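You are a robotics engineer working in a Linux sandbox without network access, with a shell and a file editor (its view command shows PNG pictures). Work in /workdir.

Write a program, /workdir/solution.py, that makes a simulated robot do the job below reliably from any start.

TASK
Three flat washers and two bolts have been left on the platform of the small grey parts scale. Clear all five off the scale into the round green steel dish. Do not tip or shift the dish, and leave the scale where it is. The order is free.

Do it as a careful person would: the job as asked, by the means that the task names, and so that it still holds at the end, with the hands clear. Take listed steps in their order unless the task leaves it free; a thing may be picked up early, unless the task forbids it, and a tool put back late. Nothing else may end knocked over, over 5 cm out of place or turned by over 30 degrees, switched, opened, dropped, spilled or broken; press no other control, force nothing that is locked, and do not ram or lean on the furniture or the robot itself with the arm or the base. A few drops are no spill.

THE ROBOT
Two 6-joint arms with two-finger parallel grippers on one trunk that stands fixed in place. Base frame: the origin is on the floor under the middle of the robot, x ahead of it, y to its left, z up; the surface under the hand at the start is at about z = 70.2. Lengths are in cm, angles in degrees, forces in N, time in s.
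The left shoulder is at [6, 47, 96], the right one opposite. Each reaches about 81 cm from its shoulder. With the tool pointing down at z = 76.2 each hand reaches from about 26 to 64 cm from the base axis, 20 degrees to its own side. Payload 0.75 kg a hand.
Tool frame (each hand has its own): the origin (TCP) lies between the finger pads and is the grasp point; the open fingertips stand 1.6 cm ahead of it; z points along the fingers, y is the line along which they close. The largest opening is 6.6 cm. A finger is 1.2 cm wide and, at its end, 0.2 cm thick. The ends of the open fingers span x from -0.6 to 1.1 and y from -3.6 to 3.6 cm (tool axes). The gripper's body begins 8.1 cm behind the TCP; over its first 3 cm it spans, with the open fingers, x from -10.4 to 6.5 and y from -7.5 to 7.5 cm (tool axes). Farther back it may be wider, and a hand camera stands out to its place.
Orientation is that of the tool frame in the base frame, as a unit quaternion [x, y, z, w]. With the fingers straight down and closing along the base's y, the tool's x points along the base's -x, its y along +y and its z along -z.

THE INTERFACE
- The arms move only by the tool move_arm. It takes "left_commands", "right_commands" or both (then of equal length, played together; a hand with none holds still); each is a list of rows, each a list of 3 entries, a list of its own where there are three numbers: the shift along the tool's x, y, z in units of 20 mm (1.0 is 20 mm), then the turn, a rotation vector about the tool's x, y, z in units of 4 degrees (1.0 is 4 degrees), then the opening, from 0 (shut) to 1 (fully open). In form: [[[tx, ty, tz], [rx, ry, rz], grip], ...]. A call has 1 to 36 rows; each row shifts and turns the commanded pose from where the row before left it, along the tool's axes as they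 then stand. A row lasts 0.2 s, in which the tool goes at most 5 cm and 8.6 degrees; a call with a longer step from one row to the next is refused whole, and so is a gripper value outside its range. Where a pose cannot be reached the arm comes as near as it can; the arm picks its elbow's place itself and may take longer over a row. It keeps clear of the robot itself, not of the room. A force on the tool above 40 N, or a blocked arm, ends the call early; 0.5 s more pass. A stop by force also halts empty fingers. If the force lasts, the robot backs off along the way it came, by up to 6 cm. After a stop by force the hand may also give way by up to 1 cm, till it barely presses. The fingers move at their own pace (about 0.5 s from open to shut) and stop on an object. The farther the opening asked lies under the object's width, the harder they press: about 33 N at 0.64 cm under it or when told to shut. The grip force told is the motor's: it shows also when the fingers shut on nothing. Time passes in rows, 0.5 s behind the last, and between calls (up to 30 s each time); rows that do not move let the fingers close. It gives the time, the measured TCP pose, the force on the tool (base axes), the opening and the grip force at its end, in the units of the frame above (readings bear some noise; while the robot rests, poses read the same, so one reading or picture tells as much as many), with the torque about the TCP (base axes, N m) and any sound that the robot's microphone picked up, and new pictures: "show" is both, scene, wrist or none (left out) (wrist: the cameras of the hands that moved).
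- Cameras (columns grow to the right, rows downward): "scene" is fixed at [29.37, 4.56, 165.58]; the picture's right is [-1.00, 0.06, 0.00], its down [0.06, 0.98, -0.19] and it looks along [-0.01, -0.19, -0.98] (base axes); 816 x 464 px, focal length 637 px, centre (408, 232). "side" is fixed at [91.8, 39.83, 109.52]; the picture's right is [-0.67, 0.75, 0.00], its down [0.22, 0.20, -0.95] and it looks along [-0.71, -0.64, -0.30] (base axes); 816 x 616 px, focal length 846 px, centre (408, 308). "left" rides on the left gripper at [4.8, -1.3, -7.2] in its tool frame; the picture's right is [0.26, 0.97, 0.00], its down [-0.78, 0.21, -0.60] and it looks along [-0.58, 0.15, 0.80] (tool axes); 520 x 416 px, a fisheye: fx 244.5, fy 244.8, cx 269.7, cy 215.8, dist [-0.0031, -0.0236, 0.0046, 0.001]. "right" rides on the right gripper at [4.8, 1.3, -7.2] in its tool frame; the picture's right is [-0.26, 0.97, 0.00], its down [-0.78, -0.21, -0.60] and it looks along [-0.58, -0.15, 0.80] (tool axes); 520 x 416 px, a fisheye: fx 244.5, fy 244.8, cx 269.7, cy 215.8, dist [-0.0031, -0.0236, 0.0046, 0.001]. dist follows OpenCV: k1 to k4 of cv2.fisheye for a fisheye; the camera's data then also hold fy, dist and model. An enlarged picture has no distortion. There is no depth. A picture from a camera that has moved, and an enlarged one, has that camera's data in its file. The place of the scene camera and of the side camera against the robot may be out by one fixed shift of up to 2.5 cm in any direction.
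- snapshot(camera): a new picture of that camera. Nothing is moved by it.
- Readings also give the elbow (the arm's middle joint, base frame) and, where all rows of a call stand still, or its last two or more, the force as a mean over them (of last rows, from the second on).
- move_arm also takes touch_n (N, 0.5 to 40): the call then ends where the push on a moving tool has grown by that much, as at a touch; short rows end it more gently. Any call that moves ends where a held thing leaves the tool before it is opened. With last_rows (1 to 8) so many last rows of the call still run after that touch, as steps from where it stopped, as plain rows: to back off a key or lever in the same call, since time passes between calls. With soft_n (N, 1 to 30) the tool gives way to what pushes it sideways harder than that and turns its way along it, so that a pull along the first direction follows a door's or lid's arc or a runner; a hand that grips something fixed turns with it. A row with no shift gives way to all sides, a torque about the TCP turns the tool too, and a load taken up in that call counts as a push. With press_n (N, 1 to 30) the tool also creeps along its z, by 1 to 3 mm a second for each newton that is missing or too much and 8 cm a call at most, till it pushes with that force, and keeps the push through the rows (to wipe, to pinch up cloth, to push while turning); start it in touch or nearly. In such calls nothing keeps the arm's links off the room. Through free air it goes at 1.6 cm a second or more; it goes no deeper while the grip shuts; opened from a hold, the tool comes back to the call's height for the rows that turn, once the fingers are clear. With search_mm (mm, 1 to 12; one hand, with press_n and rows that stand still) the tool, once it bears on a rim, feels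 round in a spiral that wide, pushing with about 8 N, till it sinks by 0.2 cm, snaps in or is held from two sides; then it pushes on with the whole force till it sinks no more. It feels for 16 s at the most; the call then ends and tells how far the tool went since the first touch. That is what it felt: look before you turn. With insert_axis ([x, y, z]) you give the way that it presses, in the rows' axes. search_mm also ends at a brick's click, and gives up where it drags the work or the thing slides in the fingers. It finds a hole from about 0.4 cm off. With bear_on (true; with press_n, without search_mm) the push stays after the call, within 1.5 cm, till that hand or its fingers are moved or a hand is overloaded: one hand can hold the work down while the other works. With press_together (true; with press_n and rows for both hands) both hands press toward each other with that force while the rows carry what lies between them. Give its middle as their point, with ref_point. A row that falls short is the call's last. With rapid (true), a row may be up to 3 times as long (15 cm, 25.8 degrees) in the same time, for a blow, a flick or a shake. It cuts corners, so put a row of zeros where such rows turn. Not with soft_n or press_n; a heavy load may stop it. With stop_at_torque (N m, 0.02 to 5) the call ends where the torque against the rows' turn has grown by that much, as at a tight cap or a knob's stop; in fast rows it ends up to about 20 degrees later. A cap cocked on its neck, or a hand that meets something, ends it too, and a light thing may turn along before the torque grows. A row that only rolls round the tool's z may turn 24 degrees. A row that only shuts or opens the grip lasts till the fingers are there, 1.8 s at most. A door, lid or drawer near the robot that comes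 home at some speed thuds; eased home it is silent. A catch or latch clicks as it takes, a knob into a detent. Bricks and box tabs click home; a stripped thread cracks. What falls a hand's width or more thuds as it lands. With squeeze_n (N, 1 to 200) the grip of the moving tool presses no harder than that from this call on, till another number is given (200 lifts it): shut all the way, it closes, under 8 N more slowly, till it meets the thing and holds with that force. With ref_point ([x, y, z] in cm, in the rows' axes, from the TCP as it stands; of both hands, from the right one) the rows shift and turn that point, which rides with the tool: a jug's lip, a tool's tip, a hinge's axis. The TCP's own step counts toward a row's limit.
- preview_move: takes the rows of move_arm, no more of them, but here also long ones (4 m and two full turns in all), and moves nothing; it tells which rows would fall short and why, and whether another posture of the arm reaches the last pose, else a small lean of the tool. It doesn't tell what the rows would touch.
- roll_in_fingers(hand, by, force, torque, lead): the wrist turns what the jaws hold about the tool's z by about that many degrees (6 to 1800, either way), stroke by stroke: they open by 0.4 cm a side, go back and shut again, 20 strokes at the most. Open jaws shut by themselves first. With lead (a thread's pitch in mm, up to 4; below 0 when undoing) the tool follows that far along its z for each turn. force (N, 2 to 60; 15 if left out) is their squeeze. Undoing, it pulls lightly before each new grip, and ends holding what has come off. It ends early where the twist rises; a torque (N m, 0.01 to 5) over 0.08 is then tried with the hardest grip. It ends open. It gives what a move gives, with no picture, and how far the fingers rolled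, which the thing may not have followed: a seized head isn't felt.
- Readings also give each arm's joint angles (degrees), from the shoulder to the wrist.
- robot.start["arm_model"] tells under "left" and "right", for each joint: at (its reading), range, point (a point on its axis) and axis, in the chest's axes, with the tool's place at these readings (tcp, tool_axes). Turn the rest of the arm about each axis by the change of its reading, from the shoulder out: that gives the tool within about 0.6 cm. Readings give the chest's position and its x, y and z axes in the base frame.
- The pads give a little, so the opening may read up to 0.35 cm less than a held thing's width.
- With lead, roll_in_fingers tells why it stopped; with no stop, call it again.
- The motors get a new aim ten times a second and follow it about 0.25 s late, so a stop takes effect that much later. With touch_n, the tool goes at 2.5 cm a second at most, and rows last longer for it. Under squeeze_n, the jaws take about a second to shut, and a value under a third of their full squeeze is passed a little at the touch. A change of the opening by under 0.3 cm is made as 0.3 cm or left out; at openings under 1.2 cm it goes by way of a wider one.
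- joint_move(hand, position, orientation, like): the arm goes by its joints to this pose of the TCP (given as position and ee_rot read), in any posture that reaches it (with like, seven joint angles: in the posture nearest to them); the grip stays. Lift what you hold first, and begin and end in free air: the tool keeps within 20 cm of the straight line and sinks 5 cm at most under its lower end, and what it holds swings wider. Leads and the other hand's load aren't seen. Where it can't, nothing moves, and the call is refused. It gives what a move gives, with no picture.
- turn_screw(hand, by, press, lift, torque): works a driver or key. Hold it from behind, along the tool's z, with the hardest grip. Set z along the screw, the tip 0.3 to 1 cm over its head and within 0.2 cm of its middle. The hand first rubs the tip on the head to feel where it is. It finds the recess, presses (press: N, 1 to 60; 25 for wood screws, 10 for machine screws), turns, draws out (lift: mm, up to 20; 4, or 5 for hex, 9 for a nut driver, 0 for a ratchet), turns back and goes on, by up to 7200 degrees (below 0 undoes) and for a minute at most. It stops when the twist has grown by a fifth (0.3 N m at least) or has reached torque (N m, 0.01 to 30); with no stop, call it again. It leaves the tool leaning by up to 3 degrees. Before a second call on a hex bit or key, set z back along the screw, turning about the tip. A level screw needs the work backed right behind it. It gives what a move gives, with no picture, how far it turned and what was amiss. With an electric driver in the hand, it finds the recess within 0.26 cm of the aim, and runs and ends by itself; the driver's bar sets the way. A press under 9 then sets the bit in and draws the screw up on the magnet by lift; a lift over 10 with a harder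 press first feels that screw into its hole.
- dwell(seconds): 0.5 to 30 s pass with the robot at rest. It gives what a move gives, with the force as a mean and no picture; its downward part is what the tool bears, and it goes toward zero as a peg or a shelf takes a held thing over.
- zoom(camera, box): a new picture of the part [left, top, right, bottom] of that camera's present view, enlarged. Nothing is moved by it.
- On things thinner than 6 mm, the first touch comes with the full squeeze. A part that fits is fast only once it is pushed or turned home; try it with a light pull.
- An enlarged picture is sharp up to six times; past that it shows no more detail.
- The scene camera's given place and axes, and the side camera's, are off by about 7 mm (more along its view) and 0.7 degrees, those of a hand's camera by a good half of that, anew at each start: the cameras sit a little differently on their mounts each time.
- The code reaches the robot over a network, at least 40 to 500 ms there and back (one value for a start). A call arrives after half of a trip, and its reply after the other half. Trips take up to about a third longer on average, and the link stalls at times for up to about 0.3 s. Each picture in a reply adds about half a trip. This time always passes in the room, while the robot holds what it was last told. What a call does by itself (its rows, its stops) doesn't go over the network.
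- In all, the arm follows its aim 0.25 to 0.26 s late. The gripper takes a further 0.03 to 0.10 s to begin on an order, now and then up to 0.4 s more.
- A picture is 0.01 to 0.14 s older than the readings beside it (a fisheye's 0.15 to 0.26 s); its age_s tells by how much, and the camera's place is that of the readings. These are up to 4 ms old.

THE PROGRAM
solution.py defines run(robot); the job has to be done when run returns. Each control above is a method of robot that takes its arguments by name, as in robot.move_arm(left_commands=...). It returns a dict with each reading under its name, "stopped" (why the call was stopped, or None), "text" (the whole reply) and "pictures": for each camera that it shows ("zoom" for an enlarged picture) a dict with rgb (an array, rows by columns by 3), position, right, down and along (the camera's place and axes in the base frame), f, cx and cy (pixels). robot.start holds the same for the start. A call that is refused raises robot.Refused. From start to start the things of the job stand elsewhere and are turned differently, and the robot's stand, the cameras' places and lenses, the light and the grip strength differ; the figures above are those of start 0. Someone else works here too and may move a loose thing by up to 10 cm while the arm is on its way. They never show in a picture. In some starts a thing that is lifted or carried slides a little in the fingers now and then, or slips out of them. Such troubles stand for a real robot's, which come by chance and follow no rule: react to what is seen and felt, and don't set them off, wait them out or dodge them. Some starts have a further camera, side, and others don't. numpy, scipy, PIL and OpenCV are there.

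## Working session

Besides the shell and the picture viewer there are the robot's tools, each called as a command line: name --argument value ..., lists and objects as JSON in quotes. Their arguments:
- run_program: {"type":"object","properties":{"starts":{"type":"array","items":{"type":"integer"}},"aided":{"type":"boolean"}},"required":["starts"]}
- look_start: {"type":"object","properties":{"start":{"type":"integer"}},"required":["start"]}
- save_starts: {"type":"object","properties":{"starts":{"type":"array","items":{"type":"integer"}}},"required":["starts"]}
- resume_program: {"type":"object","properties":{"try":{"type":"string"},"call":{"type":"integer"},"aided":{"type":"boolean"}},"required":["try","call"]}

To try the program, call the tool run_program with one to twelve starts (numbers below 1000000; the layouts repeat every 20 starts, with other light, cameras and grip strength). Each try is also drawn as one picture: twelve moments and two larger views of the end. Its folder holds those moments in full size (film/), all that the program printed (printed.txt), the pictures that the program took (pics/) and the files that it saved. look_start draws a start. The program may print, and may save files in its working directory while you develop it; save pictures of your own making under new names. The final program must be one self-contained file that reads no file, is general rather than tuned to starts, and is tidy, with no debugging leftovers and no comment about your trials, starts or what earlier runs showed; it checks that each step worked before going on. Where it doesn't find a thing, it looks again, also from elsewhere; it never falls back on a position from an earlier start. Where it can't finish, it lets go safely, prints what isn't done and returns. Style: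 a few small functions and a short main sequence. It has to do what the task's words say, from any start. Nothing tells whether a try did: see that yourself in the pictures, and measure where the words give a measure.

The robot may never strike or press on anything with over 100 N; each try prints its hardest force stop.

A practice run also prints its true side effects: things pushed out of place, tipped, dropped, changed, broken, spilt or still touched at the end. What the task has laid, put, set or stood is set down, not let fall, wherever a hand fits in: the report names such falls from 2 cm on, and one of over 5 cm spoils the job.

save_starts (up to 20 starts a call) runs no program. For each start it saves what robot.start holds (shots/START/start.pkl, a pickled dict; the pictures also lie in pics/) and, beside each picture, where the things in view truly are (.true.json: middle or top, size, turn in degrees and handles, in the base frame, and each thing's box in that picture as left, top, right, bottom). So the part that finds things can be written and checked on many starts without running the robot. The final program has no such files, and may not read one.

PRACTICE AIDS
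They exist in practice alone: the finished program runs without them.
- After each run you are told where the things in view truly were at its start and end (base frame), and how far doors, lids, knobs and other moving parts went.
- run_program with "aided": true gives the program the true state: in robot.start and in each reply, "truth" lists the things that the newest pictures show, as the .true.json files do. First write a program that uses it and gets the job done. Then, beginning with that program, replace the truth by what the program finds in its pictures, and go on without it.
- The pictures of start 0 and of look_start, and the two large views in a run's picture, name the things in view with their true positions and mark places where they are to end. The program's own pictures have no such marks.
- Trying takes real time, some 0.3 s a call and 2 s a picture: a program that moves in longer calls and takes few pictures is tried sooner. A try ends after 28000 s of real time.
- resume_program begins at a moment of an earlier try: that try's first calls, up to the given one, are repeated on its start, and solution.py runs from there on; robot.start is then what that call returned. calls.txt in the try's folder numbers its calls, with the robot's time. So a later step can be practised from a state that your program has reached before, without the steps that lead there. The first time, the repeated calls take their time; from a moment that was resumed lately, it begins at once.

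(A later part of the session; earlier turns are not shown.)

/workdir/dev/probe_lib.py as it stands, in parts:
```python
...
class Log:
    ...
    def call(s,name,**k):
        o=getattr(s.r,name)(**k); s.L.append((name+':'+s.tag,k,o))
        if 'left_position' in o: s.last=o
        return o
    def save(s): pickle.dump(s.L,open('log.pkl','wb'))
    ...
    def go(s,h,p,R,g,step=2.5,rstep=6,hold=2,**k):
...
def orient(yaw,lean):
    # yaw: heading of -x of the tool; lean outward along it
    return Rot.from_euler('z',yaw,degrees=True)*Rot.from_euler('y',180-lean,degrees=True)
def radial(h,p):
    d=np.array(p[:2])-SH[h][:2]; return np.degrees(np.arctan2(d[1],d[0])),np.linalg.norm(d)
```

```bash
cd /workdir; ls runs/002_start0 runs/002_start0/pics | head -90 | tr '\n' ' '; cut -c1-330 runs/002_start0/printed.txt | head -90
```

```text
runs/002_start0: calls.txt film film.png log.pkl pics printed.txt solution.py  runs/002_start0/pics: 000_left.json 000_left.png 000_right.json 000_right.png 000_scene.json 000_scene.png 000_side.json 000_side.png 002_zoom.json 002_zoom.png 003_scene.json 003_scene.png 004_right.json 004_right.png 005_right.json 005_right.png 007_right.json 007_right.png 008_right.json 008_right.png 011_right.json 011_right.png 011_scene.json 011_scene.png 012_zoom.json 012_zoom.png 013_zoom.json 013_zoom.png 014_right.json 014_right.png 015_zoom.json 015_zoom.png 018_right.json 018_right.png 019_right.json 019_right.png 020_right.json 020_right.png 022_right.json 022_right.png 023_right.json 023_right.png 024_right.json 024_right.png 026_right.json 026_right.png 027_right.json 027_right.png 028_right.json 028_right.png 030_right.json 030_right.png 031_side.json 031_side.png 032_right.json 032_right.png 032_scene.json 032_scene.png 033_right.json 033_right.png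 033_scene.json 033_scene.png <class 'list'> [{'name': 'bolt', 'centre': [51.8, -2.7, 72.9], 'size': [5.8, 2.0, 1.7], 'yaw': 9.0, 'tilt': 0, 'foot_top_z': [72.0, 73.7]}, {'name': 'washer dish', 'centre': [30.1, -0.8, 72.0], 'size': [12.4, 12.4, 3.6], 'yaw': -113.0, 'tilt': 0, 'foot_top_z': [70.2, 73.8]}]
park       t=2.8 left cmd [ 30.  30. 100.] err [-0.04 -0.11 -0.25] rot [ 0.   0.3 -0.1] F [10.9, -9.4, 4.2] w 6.6 gf 0.0 J [35.4, -10.5, 0.0, 113.8, 0.2, 77.1, 35.2] stop None
2.44 times; it has an f, cx and cy of its own
{'position': array([ 29.37,   4.56, 165.58]), 'right': array([-0.9982,  0.0607,  0.    ]), 'down': array([ 0.0596,  0.9798, -0.1907]), 'along': array([-0.0116, -0.1903, -0.9817]), 'f': 1556.6, 'cx': 793.9, 'cy': 127.0, 'age_s': 0.086, 'rgb': (464, 816, 3)}
taken
h20        t=6.8 right cmd [45.5 -7.7 93.6] err [ 0.16 -0.18  0.23] rot [ 0.1 -0.6 -0.4] F [-24.0, -24.6, -7.3] w 3.6 gf 0.1 J [44.7, 45.5, 0.0, 42.5, -0.3, 91.5, 0.2] stop None
h12        t=9.1 right cmd [45.5 -7.7 85.6] err [ 0.21 -0.01  0.85] rot [ 0.3 -0.8 -0.2] F [5.4, 4.9, 6.2] w 3.6 gf 0.0 J [44.8, 47.4, 0.0, 53.1, -0.3, 78.7, 0.2] stop None
h7         t=11.0 right cmd [45.5 -7.7 80.6] err [0.28 0.09 0.75] rot [ 0.5 -0.8 -0.2] F [4.3, 3.8, 6.8] w 3.6 gf 0.1 J [44.8, 50.9, 0.0, 56.5, -0.3, 71.7, 0.2] stop None
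h4         t=12.9 right cmd [45.5 -7.7 77.6] err [0.34 0.14 0.67] rot [ 0.4 -0.7 -0.2] F [3.5, 2.8, 6.3] w 3.6 gf 0.1 J [44.8, 53.9, 0.0, 56.9, -0.3, 68.5, 0.2] stop None
t: 12.9
left_position: [29.9, 29.96, 99.7]
left_ee_rot: [0.001, 1.0, 0.0, -0.003]
left_force: [7.4, -6.1, 0.2]
left_mean force: [6.54, -5.41, 0.3]
left_torque: [0.19, 0.12, 0.05]
left_grip_width: 6.6
left_grasp_force: 0.0
left_joint angles: [35.3, -10.8, 0.0, 114.1, 0.2, 77.0, 35.2]
left_elbow: [6.21, 46.91, 126.6]
right_position: [45.84, -7.56, 78.27]
right_ee_rot: [-0.38, 0.925, 0.001, 0.007]
right_force: [3.5, 2.8, 6.3]
right_mean force: [3.61, 3.61, 5.11]
right_torque: [-0.36, 0.3, 0.02]
right_grip_width: 3.6
right_grasp_force: 0.1
right_joint angles: [44.8, 53.9, 0.0, 56.9, -0.3, 68.5, 0.2]
right_elbow: [25.69, -27.4, 108.89]
right joints allow a turn about the tool's z of: [170.0, -170.0]
chest position: [0.01, -0.01, 96.01]
chest axes: [[1.0, 0.0, 0.0], [0.0, 1.0, 0.0], [0.0, 0.0, 1.0]]
still      t=14.6 right cmd [45.5 -7.7 77.6] err [0.32 0.13 0.61] rot [ 0.4 -0.6 -0.2] F [2.1, 1.4, 5.6] w 3.6 gf 0.0 J [44.8, 53.9, 0.0, 56.9, -0.3, 68.5, 0.2] stop None
still      t=16.1 right cmd [45.5 -7.7 77.6] err [0.3  0.1  0.54] rot [ 0.4 -0.6 -0.2] F [0.1, 0.8, 5.1] w 3.6 gf 0.1 J [44.8, 54.0, 0.0, 57.0, -0.2, 68.5, 0.2] stop None
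2.87 times; it has an f, cx and cy of its own
{'position': array([ 41.32, -10.09,  85.27]), 'right': array([-0.4988,  0.8667, -0.0009]), 'down': array([0.6889, 0.3971, 0.6063]), 'along': array([ 0.5259,  0.3018, -0.7952]), 'f': 700.5, 'cx': 294.1, 'cy': 382.5, 'age_s': 0.24, 'rgb': (520, 520, 3)}
{'position': array([ 41.31, -10.1 ,  85.25]), 'right': array([-0.4988,  0.8667, -0.001 ]), 'down': array([0.6891, 0.3973, 0.606 ]), 'along': array([ 0.5256,  0.3015, -0.7955]), 'f': 121.2, 'cx': 259.8, 'cy': 259.8, 'age_s': 0.221, 'rgb': (520, 520, 3)}
shut       t=19.7 right cmd [45.5 -7.7 77.6] err [0.25 0.07 0.42] rot [ 0.2 -0.5 -0.2] F [4.9, 4.4, 4.4] w 0.0 gf 25.7 J [44.8, 54.0, 0.0, 57.1, -0.2, 68.4, 0.2] stop None
shut       t=22.5 right cmd [45.5 -7.7 77.6] err [0.19 0.05 0.33] rot [ 0.2 -0.4 -0.2] F [-11.7, -11.7, 3.3] w 3.6 gf 0.1 J [44.8, 54.1, 0.0, 57.1, -0.3, 68.4, 0.2] stop None
d3.0       t=24.2 right cmd [45.5 -7.7 76.6] err [ 0.11 -0.03  0.47] rot [-0.1 -0.1 -0.2] F [-7.3, -7.6, 5.5] w 3.6 gf 0.0 J [44.8, 55.0, 0.0, 57.1, -0.3, 67.9, 0.2] stop None
d2.5       t=26.1 right cmd [45.5 -7.7 76.1] err [ 0.15 -0.01  0.56] rot [-0.1 -0.1 -0.2] F [-7.8, -8.3, 5.5] w 3.6 gf 0.1 J [44.8, 55.4, 0.0, 57.1, -0.3, 67.5, 0.2] stop None
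d2.0       t=28.1 right cmd [45.5 -7.7 75.6] err [0.2  0.07 0.56] rot [ 0.  -0.4 -0.2] F [-3.5, -2.6, 4.6] w 3.6 gf 0.1 J [44.9, 56.0, 0.0, 57.0, -0.3, 66.7, 0.2] stop None
d1.5       t=30.0 right cmd [45.5 -7.7 75.1] err [0.15 0.01 0.53] rot [-0.1 -0.4 -0.2] F [-6.5, -6.5, 6.1] w 3.6 gf 0.1 J [44.9, 56.5, 0.0, 57.0, -0.3, 66.3, 0.2] stop None
d1.0       t=31.9 right cmd [45.5 -7.7 74.6] err [ 0.13 -0.01  0.47] rot [-0.2 -0.2 -0.2] F [-10.8, -10.4, 5.9] w 3.6 gf 0.1 J [44.8, 57.1, 0.0, 57.0, -0.3, 66.0, 0.2] stop None
d0.5       t=33.8 right cmd [45.5 -7.7 74.1] err [0.2  0.04 0.69] rot [ 0.  -0.4 -0.2] F [-5.3, -4.1, 5.3] w 3.6 gf 0.0 J [44.8, 57.4, 0.0, 57.0, -0.3, 65.4, 0.2] stop None
d0.0       t=35.7 right cmd [45.5 -7.7 73.6] err [ 0.11 -0.07  0.42] rot [-0.4 -0.  -0.2] F [-15.8, -16.3, 6.4] w 3.6 gf 0.0 J [44.8, 58.2, 0.0, 56.9, -0.3, 65.1, 0.2] stop None
d-0.5      t=37.5 right cmd [45.5 -7.7 73.1] err [0.15 0.   0.52] rot [-0.1 -0.3 -0.2] F [-9.3, -8.9, 5.4] w 3.6 gf 0.1 J [44.8, 58.7, 0.0, 56.8, -0.3, 64.5, 0.2] stop None
d-1.0      t=39.4 right cmd [45.5 -7.7 72.6] err [0.23 0.04 0.91] rot [-0.1 -0.4 -0.2] F [-11.1, -10.2, 9.4] w 3.6 gf 0.0 J [44.8, 58.9, 0.0, 56.6, -0.3, 64.4, 0.3] stop None
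d-1.5      t=41.3 right cmd [45.5 -7.7 72.1] err [0.27 0.06 1.4 ] rot [ 0.  -0.4 -0.4] F [-18.8, -17.8, 15.2] w 3.6 gf 0.1 J [44.8, 58.9, 0.0, 56.5, -0.3, 64.3, 0.4] stop None
close      t=44.4 right cmd [45.5 -7.7 72.1] err [ 1.01 -0.42  1.35] rot [-0.1 -1.  -0.5] F [-6.5, -8.4, 13.1] w 0.0 gf 25.6 J [44.1, 59.2, 0.0, 56.2, -0.8, 63.9, 0.1] stop None
lift       t=46.9 right cmd [45.5 -7.7 77.6] err [-0.08 -0.52 -1.87] rot [-1.5  0.9 -0.3] F [13.8, 12.3, -8.5] w 0.0 gf 26.0 J [44.7, 56.5, 0.0, 56.9, -0.4, 68.3, 0.1] stop None
[{'name': 'bolt', 'centre': [51.8, -2.7, 72.9], 'size': [5.8, 2.0, 1.7], 'yaw': 9.0, 'tilt': 0, 'foot_top_z': [72.0, 73.7]}, {'name': 'washer dish', 'centre': [30.1, -0.8, 72.0], 'size': [12.4, 12.4, 3.6], 'yaw': -113.0, 'tilt': 0, 'foot_top_z': [70.2, 73.8]}, {'name': 'bolt', 'centre': [53.0, -10.6, 72.9], 'size': [5.8, 2.0, 1.
```

View /workdir/runs/002_start0/film.png

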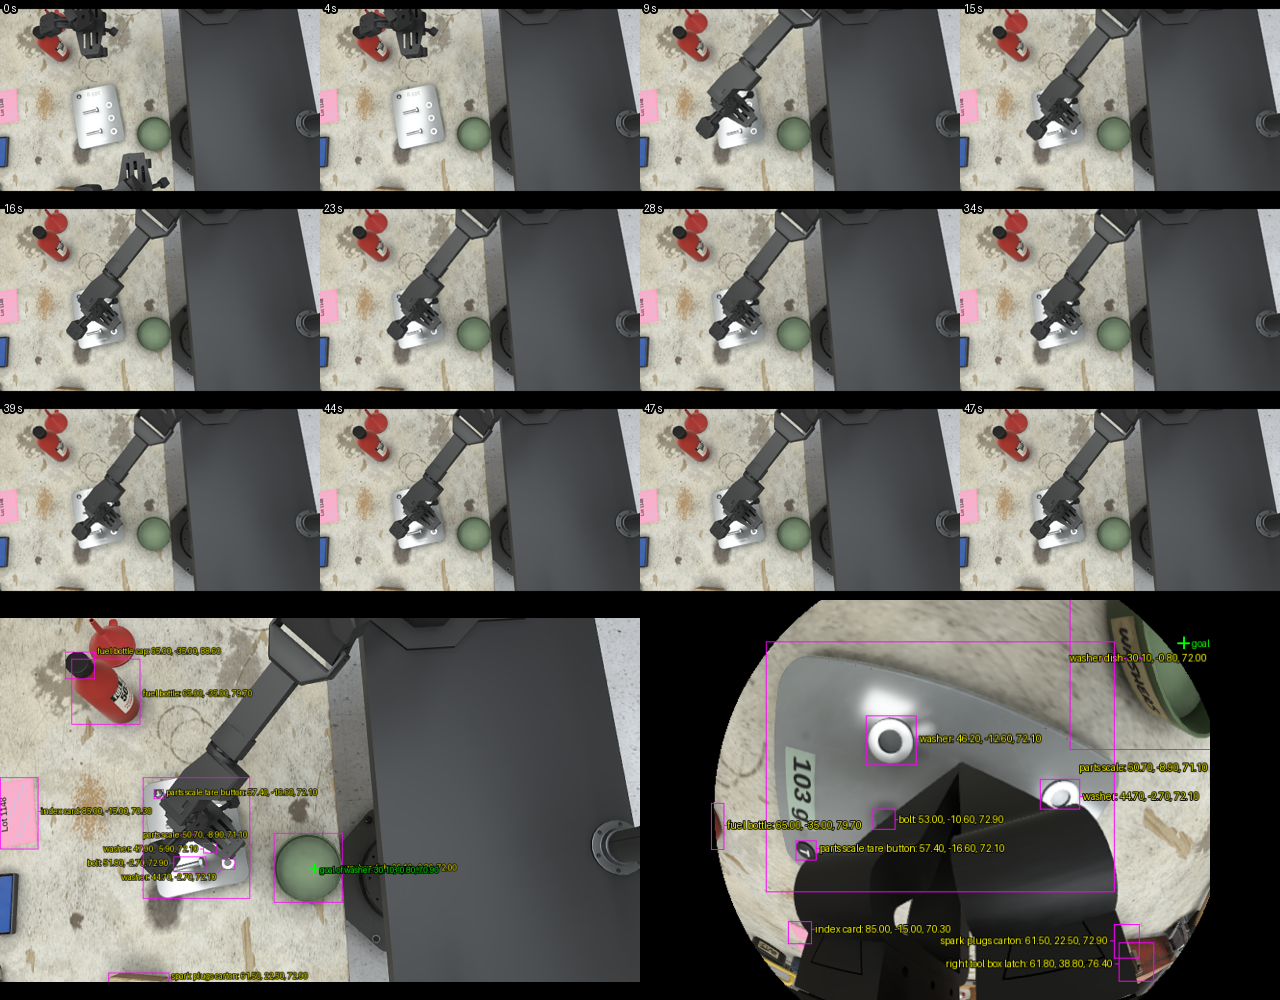

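```bash
cd /workdir; cat > dev/mont.py <<'E'
import sys,cv2,numpy as np
def mont(ims,cols,out,size=None):
    size=size or (max(i.shape[1] for i in ims),max(i.shape[0] for i in ims))
    T=[]
    for i in ims:
        if i.ndim==2: i=cv2.cvtColor(i,cv2.COLOR_GRAY2BGR)
        s=min(size[0]/i.shape[1],size[1]/i.shape[0]); 
        if s!=1: i=cv2.resize(i,None,fx=s,fy=s,interpolation=cv2.INTER_AREA if s<1 else cv2.INTER_CUBIC)
        t=np.zeros((size[1],size[0],3),np.uint8); i=i[:size[1],:size[0]]; t[:i.shape[0],:i.shape[1]]=i; T.append(t)
    while len(T)%cols: T.append(np.zeros_like(T[0]))
    cv2.imwrite(out,np.vstack([np.hstack(T[k:k+cols]) for k in range(0,len(T),cols)]))
if __name__=='__main__':
    ims=[]
    for f in sys.argv[3:]:
        im=cv2.imread(f); cv2.putText(im,f.split('/')[-1][:-4],(5,15),0,0.5,(0,0,255),1); ims.append(im)
    mont(ims,int(sys.argv[1]),'/tmp/m.png',tuple(map(int,sys.argv[2].split('x'))))
E
cd runs/002_start0/pics; python3 /workdir/dev/mont.py 3 520x416 004_right.png 005_right.png 008_right.png 012_zoom.png 015_zoom.png 026_right.png 030_right.png 032_right.png 002_zoom.png
```

```text
(no output)
```

View /tmp/m.png

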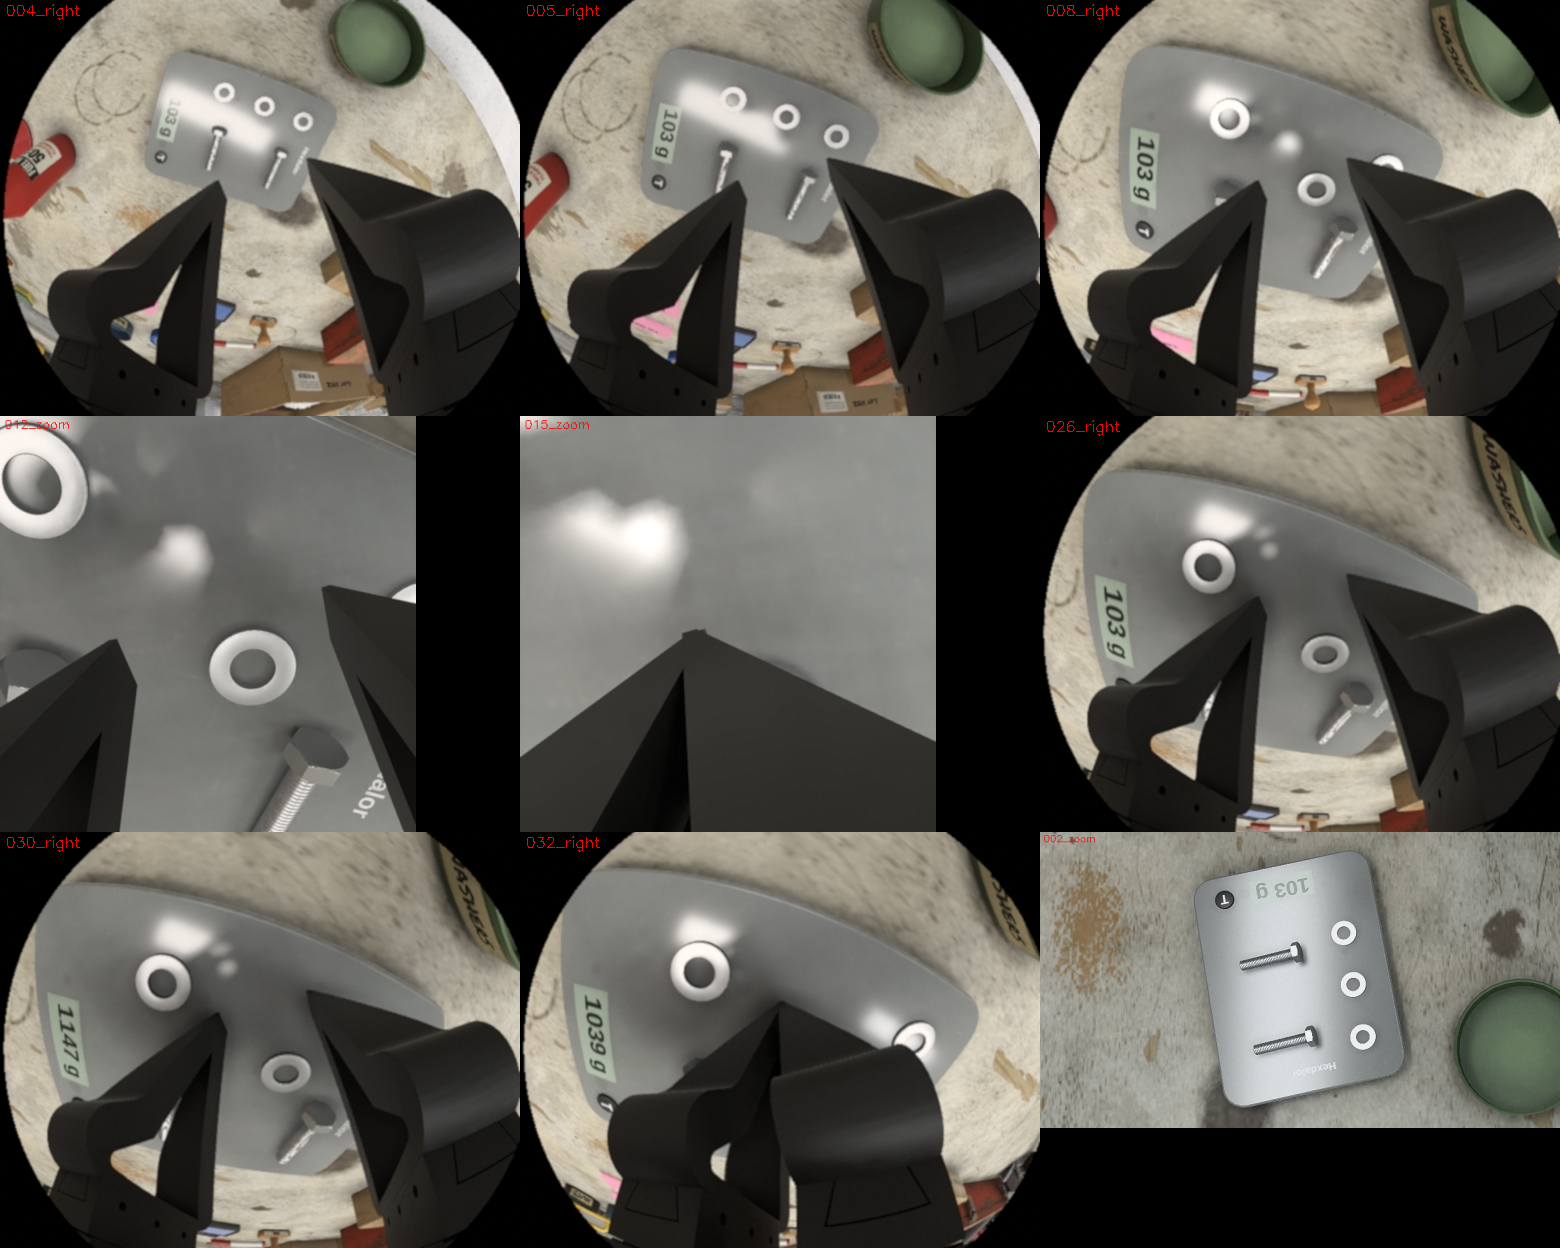

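```bash
cd /workdir; cat > dev/vis0.py <<'E'
import numpy as np, cv2, pickle
from scipy.spatial.transform import Rotation as Rot
from scipy.optimize import least_squares
class Cam:
    def __init__(s,p):
        s.rgb=p['rgb']; s.p=np.array(p['position'],float)
        s.R=Rot.from_matrix(np.array([p['right'],p['down'],p['along']],float).T).as_matrix()
        s.f=np.array([p['f'],p.get('fy',p['f'])]); s.c=np.array([p['cx'],p['cy']])-0.5; s.k=p.get('dist')
    def moved(s,p,R):
        import copy; c=copy.copy(s); c.p=p; c.R=R; return c
    def project(s,P):
        q=(np.asarray(P,float)-s.p)@s.R
        if s.k is None: return q[...,:2]/np.maximum(q[...,2:],1e-6)*s.f+s.c
        r=np.linalg.norm(q[...,:2],axis=-1,keepdims=True)+1e-9; t=np.arctan2(r,q[...,2:])
        td=t*(1+sum(k*np.minimum(t,1.4)**(2*i+2) for i,k in enumerate(s.k)))
        return q[...,:2]/r*td*s.f+s.c
    def ray(s,uv):
        m=(np.asarray(uv,float)-s.c)/s.f
        if s.k is None: d=np.concatenate([m,np.ones_like(m[...,:1])],-1)
        else:
            td=np.linalg.norm(m,axis=-1,keepdims=True)+1e-9; t=td.copy()
            for _ in range(10): t=td/(1+sum(k*t**(2*i+2) for i,k in enumerate(s.k)))
            d=np.concatenate([m/td*np.sin(t),np.cos(t)],-1)
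        return d@s.R.T
    def hit(s,uv,z):
        d=s.ray(uv); return s.p+d*((z-s.p[2])/d[...,2:])
    def top(s,c,z,half,res,img=None):
        n=int(2*half*res); a=(np.arange(n)-(n-1)/2)/res
        X,Y=np.meshgrid(c[0]+a,c[1]-a)
        uv=s.project(np.stack([X,Y,np.full_like(X,z)],-1)).astype(np.float32)
        return cv2.remap(s.rgb if img is None else img,uv[...,0],uv[...,1],cv2.INTER_LINEAR)
E
cat > /tmp/a.py <<'E'
import sys; sys.path.insert(0,'dev')
from vis0 import *; from mont import mont
L=pickle.load(open('runs/002_start0/log.pkl','rb'))
ims=[]
for n,k,o in L:
    if n in('snapshot:park',): ims.append(Cam(o['pictures']['scene']).top([50,-8],70.2,30,8.6)[...,::-1])
    if n in('move_arm:h20','move_arm:h12','move_arm:h7','move_arm:h4','move_arm:d0.0'): ims.append(Cam(o['pictures']['right']).top([50,-8],70.2,30,8.6)[...,::-1])
mont(ims,3,'/tmp/m.png')
E
python3 /tmp/a.py
```

```text
(no output)
```

View /tmp/m.png

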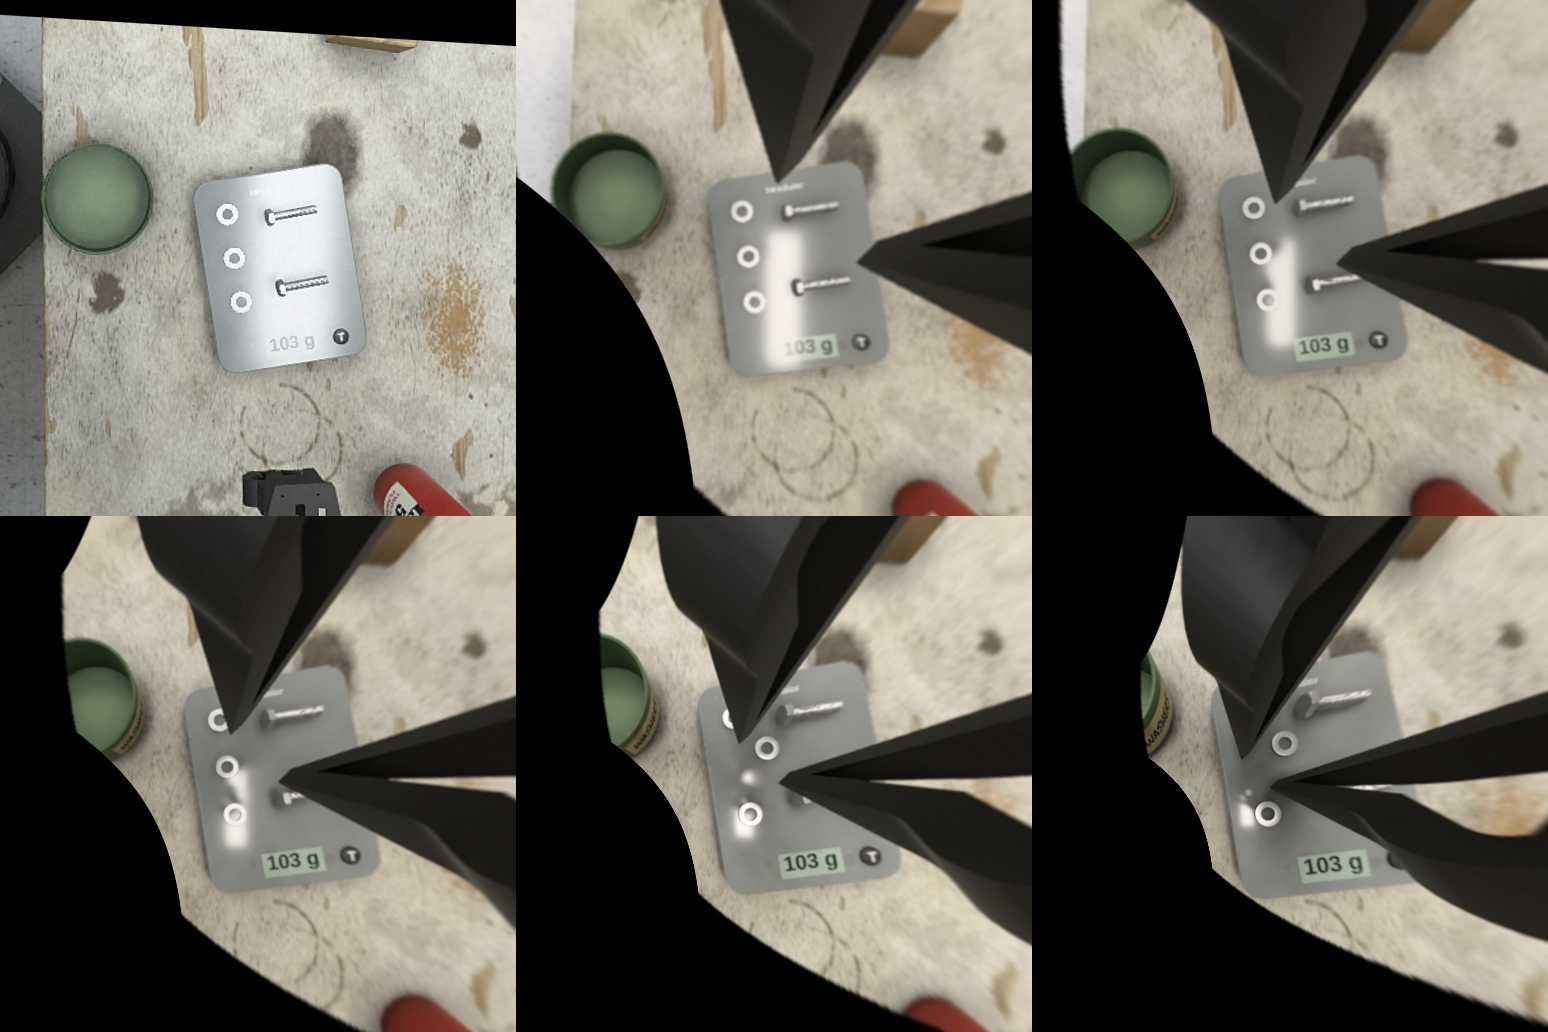

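```bash
cd /workdir; cat > /tmp/a.py <<'E'
import sys; sys.path.insert(0,'dev')
from vis0 import *; from mont import mont
L=pickle.load(open('runs/002_start0/log.pkl','rb'))
for n,k,o in L[-5:]:
    print(n,[l for l in o['text'].split('\n') if not l.startswith(('left','chest'))], [k for k in o if not k.startswith(('left','right'))])
ims=[]
for n,k,o in L:
    if n=='zoom:park': ims.append(Cam(o['pictures']['zoom']).top([49.5,-8.5],72,14,28)[...,::-1])
    if n=='zoom:still' and k['box'][0]==180: ims.append(cv2.resize(o['pictures']['zoom']['rgb'][...,::-1],None,fx=1.5,fy=1.5))
mont(ims,2,'/tmp/m.png')
E
python3 /tmp/a.py; cat runs/002_start0/calls.txt | head -40
```

```text
move_arm:d-1.0 ['t: 39.4', 'right_position: [45.73, -7.66, 73.51]', 'right_ee_rot: [-0.38, 0.925, -0.002, 0.003]', 'right_force: [-11.1, -10.2, 9.4]', 'right_mean force: [-16.78, -16.06, 11.05]', 'right_torque: [-0.43, 0.38, -0.07]', 'right_grip_width: 3.6', 'right_grasp_force: 0.0', 'right_joint angles: [44.8, 58.9, 0.0, 56.6, -0.3, 64.4, 0.3]', 'right_elbow: [26.4, -26.68, 106.38]', "right joints allow a turn about the tool's z of: [170.0, -170.0]"] ['stopped', 'text', 't', 'chest position', 'chest axes', 'truth', 'pictures']
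move_arm:d-1.5 ['t: 41.3', 'right_position: [45.77, -7.64, 73.5]', 'right_ee_rot: [-0.378, 0.926, -0.001, 0.003]', 'right_force: [-18.8, -17.8, 15.2]', 'right_mean force: [-19.12, -18.07, 15.04]', 'right_torque: [-0.52, 0.3, -0.1]', 'right_grip_width: 3.6', 'right_grasp_force: 0.1', 'right_joint angles: [44.8, 58.9, 0.0, 56.5, -0.3, 64.3, 0.4]', 'right_elbow: [26.4, -26.68, 106.38]', "right joints allow a turn about the tool's z of: [170.0, -170.0]"] ['stopped', 'text', 't', 'chest position', 'chest axes', 'truth', 'pictures']
snapshot:d-1.5 ['taken'] ['stopped', 'text', 'taken', 'truth', 'pictures']
move_arm:close ['t: 44.4', 'right_position: [46.51, -8.12, 73.45]', 'right_ee_rot: [-0.377, 0.926, -0.004, 0.008]', 'right_force: [-6.5, -8.4, 13.1]', 'right_mean force: [-8.26, -11.99, 13.35]', 'right_torque: [-0.47, 0.25, 0.0]', 'right_grip_width: 0.0', 'right_grasp_force: 25.6', 'right_joint angles: [44.1, 59.2, 0.0, 56.2, -0.8, 63.9, 0.1]', 'right_elbow: [26.71, -26.98, 106.32]', "right joints allow a turn about the tool's z of: [170.0, -170.0]"] ['stopped', 'text', 't', 'chest position', 'chest axes', 'truth', 'pictures']
move_arm:lift ['t: 46.9', 'right_position: [45.42, -8.22, 75.73]', 'right_ee_rot: [-0.379, 0.925, -0.009, -0.012]', 'right_force: [13.8, 12.3, -8.5]', 'right_mean force: [14.5, 13.55, -8.68]', 'right_torque: [0.29, -0.38, -0.01]', 'right_grip_width: 0.0', 'right_grasp_force: 26.0', 'right_joint angles: [44.7, 56.5, 0.0, 56.9, -0.4, 68.3, 0.1]', 'right_elbow: [26.11, -27.11, 107.6]', "right joints allow a turn about the tool's z of: [170.0, -170.0]"] ['stopped', 'text', 't', 'chest position', 'chest axes', 'truth', 'pictures']
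1 2.8 s move_arm
2 3.1 s zoom
3 3.7 s snapshot
4 6.8 s move_arm
5 9.1 s move_arm
6 11.0 s move_arm
7 12.9 s move_arm
8 14.6 s move_arm
9 16.1 s move_arm
10 16.8 s zoom
11 17.4 s zoom
12 19.7 s move_arm
13 20.2 s zoom
14 22.5 s move_arm
15 24.2 s move_arm
16 26.1 s move_arm
17 28.1 s move_arm
18 30.0 s move_arm
19 31.9 s move_arm
20 33.8 s move_arm
21 35.7 s move_arm
22 37.5 s move_arm
23 39.4 s move_arm
24 41.3 s move_arm
25 41.9 s snapshot
26 44.4 s move_arm
27 46.9 s move_arm
```

View /tmp/m.png

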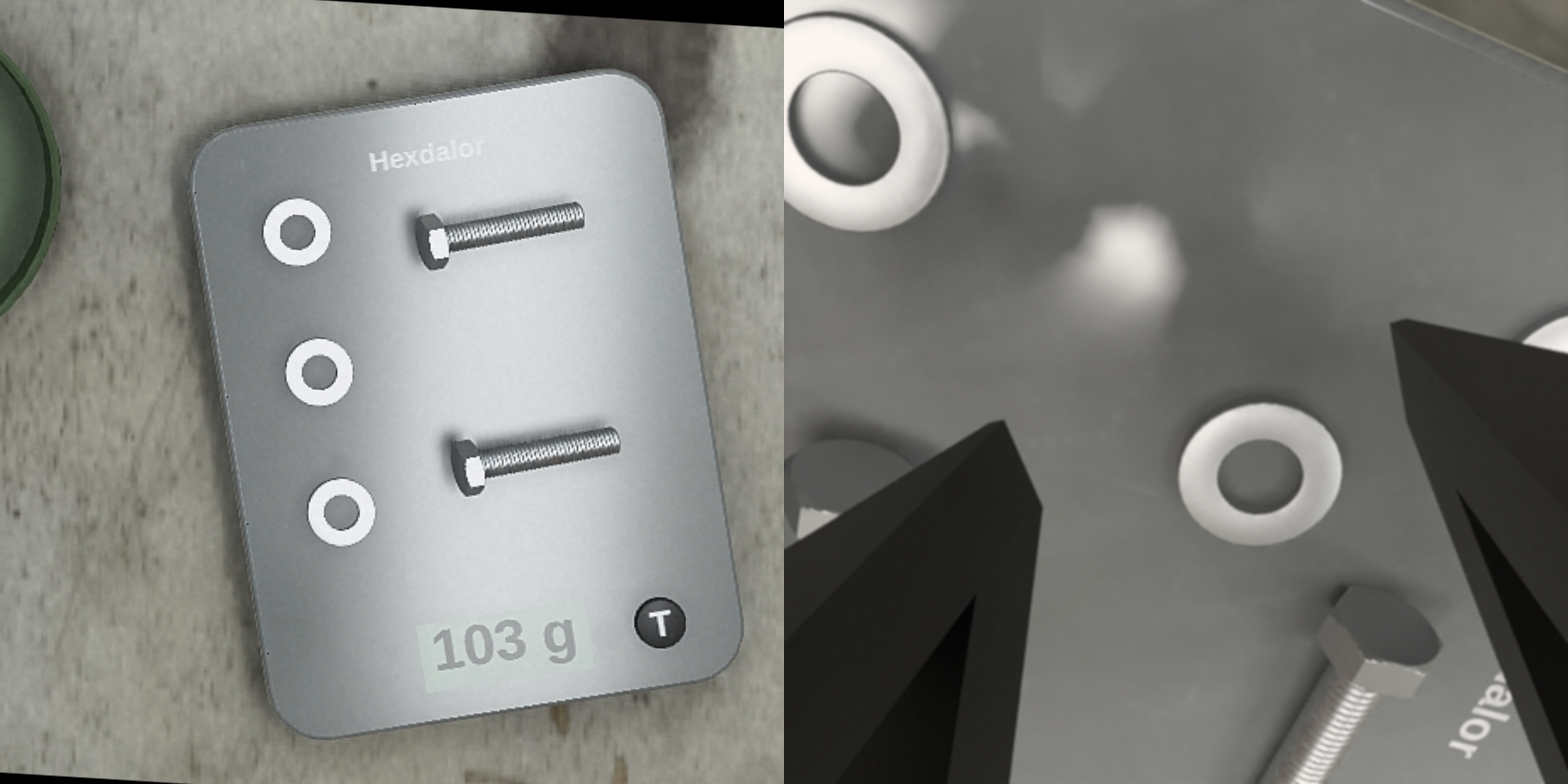

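```bash
cd /workdir; cat > dev/p2.py <<'E'
def lean_for(h,p,dmax=57.5):
    yaw,d=radial(h,p)
    for lean in np.arange(0,45,1.):
        w=np.array([d-20*np.sin(np.radians(lean)),p[2]+20*np.cos(np.radians(lean))-96])
        if np.linalg.norm(w)<dmax: break
    return yaw,lean
def run(robot):
    L=Log(robot)
    try:
        T=robot.start['truth']
        W=[np.array(t['centre']) for t in T if t['name']=='washer']
        D=[np.array(t['centre']) for t in T if t['name']=='washer dish'][0]
        PK={'left':[30,33,102],'right':[30,-33,102]}
        L.tag='park'
        for h in PK: L.go(h,PK[h],orient(0,0),1)
        L.call('snapshot',camera='scene')
        for h in ('right','left'):
            w=sorted(W,key=lambda w:radial(h,w)[1])[1 if h=='right' else 0].copy(); w[2]=72
            yaw,lean=lean_for(h,w+[0,0,6]); R=orient(yaw,lean)
            L.tag=h[0]+'shut'
            L.go(h,w+[0,0,22],R,0.0,hold=4,show='wrist')
            for z in (14,9,5,2.5,1.2):
                L.tag=f'{h[0]}h{z}'
                o=L.go(h,w+[0,0,z+1.6],R,0.55,show='wrist')
            for z in (5,9):
                L.tag=f'{h[0]}u{z}'
                o=L.go(h,w+[0,0,z+1.6],R,0.55,show='wrist')
            for a in (-40,40):
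                L.tag=f'{h[0]}r{a}'
                o=L.go(h,w+[0,0,10.6],R*Rot.from_euler('z',a,degrees=True),0.55,show='wrist')
            for a in (-8,8,0):
                L.tag=f'{h[0]}x{a}'
                o=L.go(h,w+[0,0,10.6],R*Rot.from_euler('x',a,degrees=True),0.55,show='wrist')
            yaw,lean=lean_for(h,D+[0,0,6]); R=orient(yaw,lean)
            for z in (12,6):
                L.tag=f'{h[0]}dish{z}'
                o=L.go(h,D+[0,0,z+1.6],R,0.3,show='wrist')
            L.tag='up'
            L.go(h,D+[2,0,22],R,0.3)
            L.go(h,PK[h],orient(0,0),1)
    finally:
        L.save()
E
cat dev/probe_lib.py dev/p2.py > solution.py
```

```text
(no output)
```

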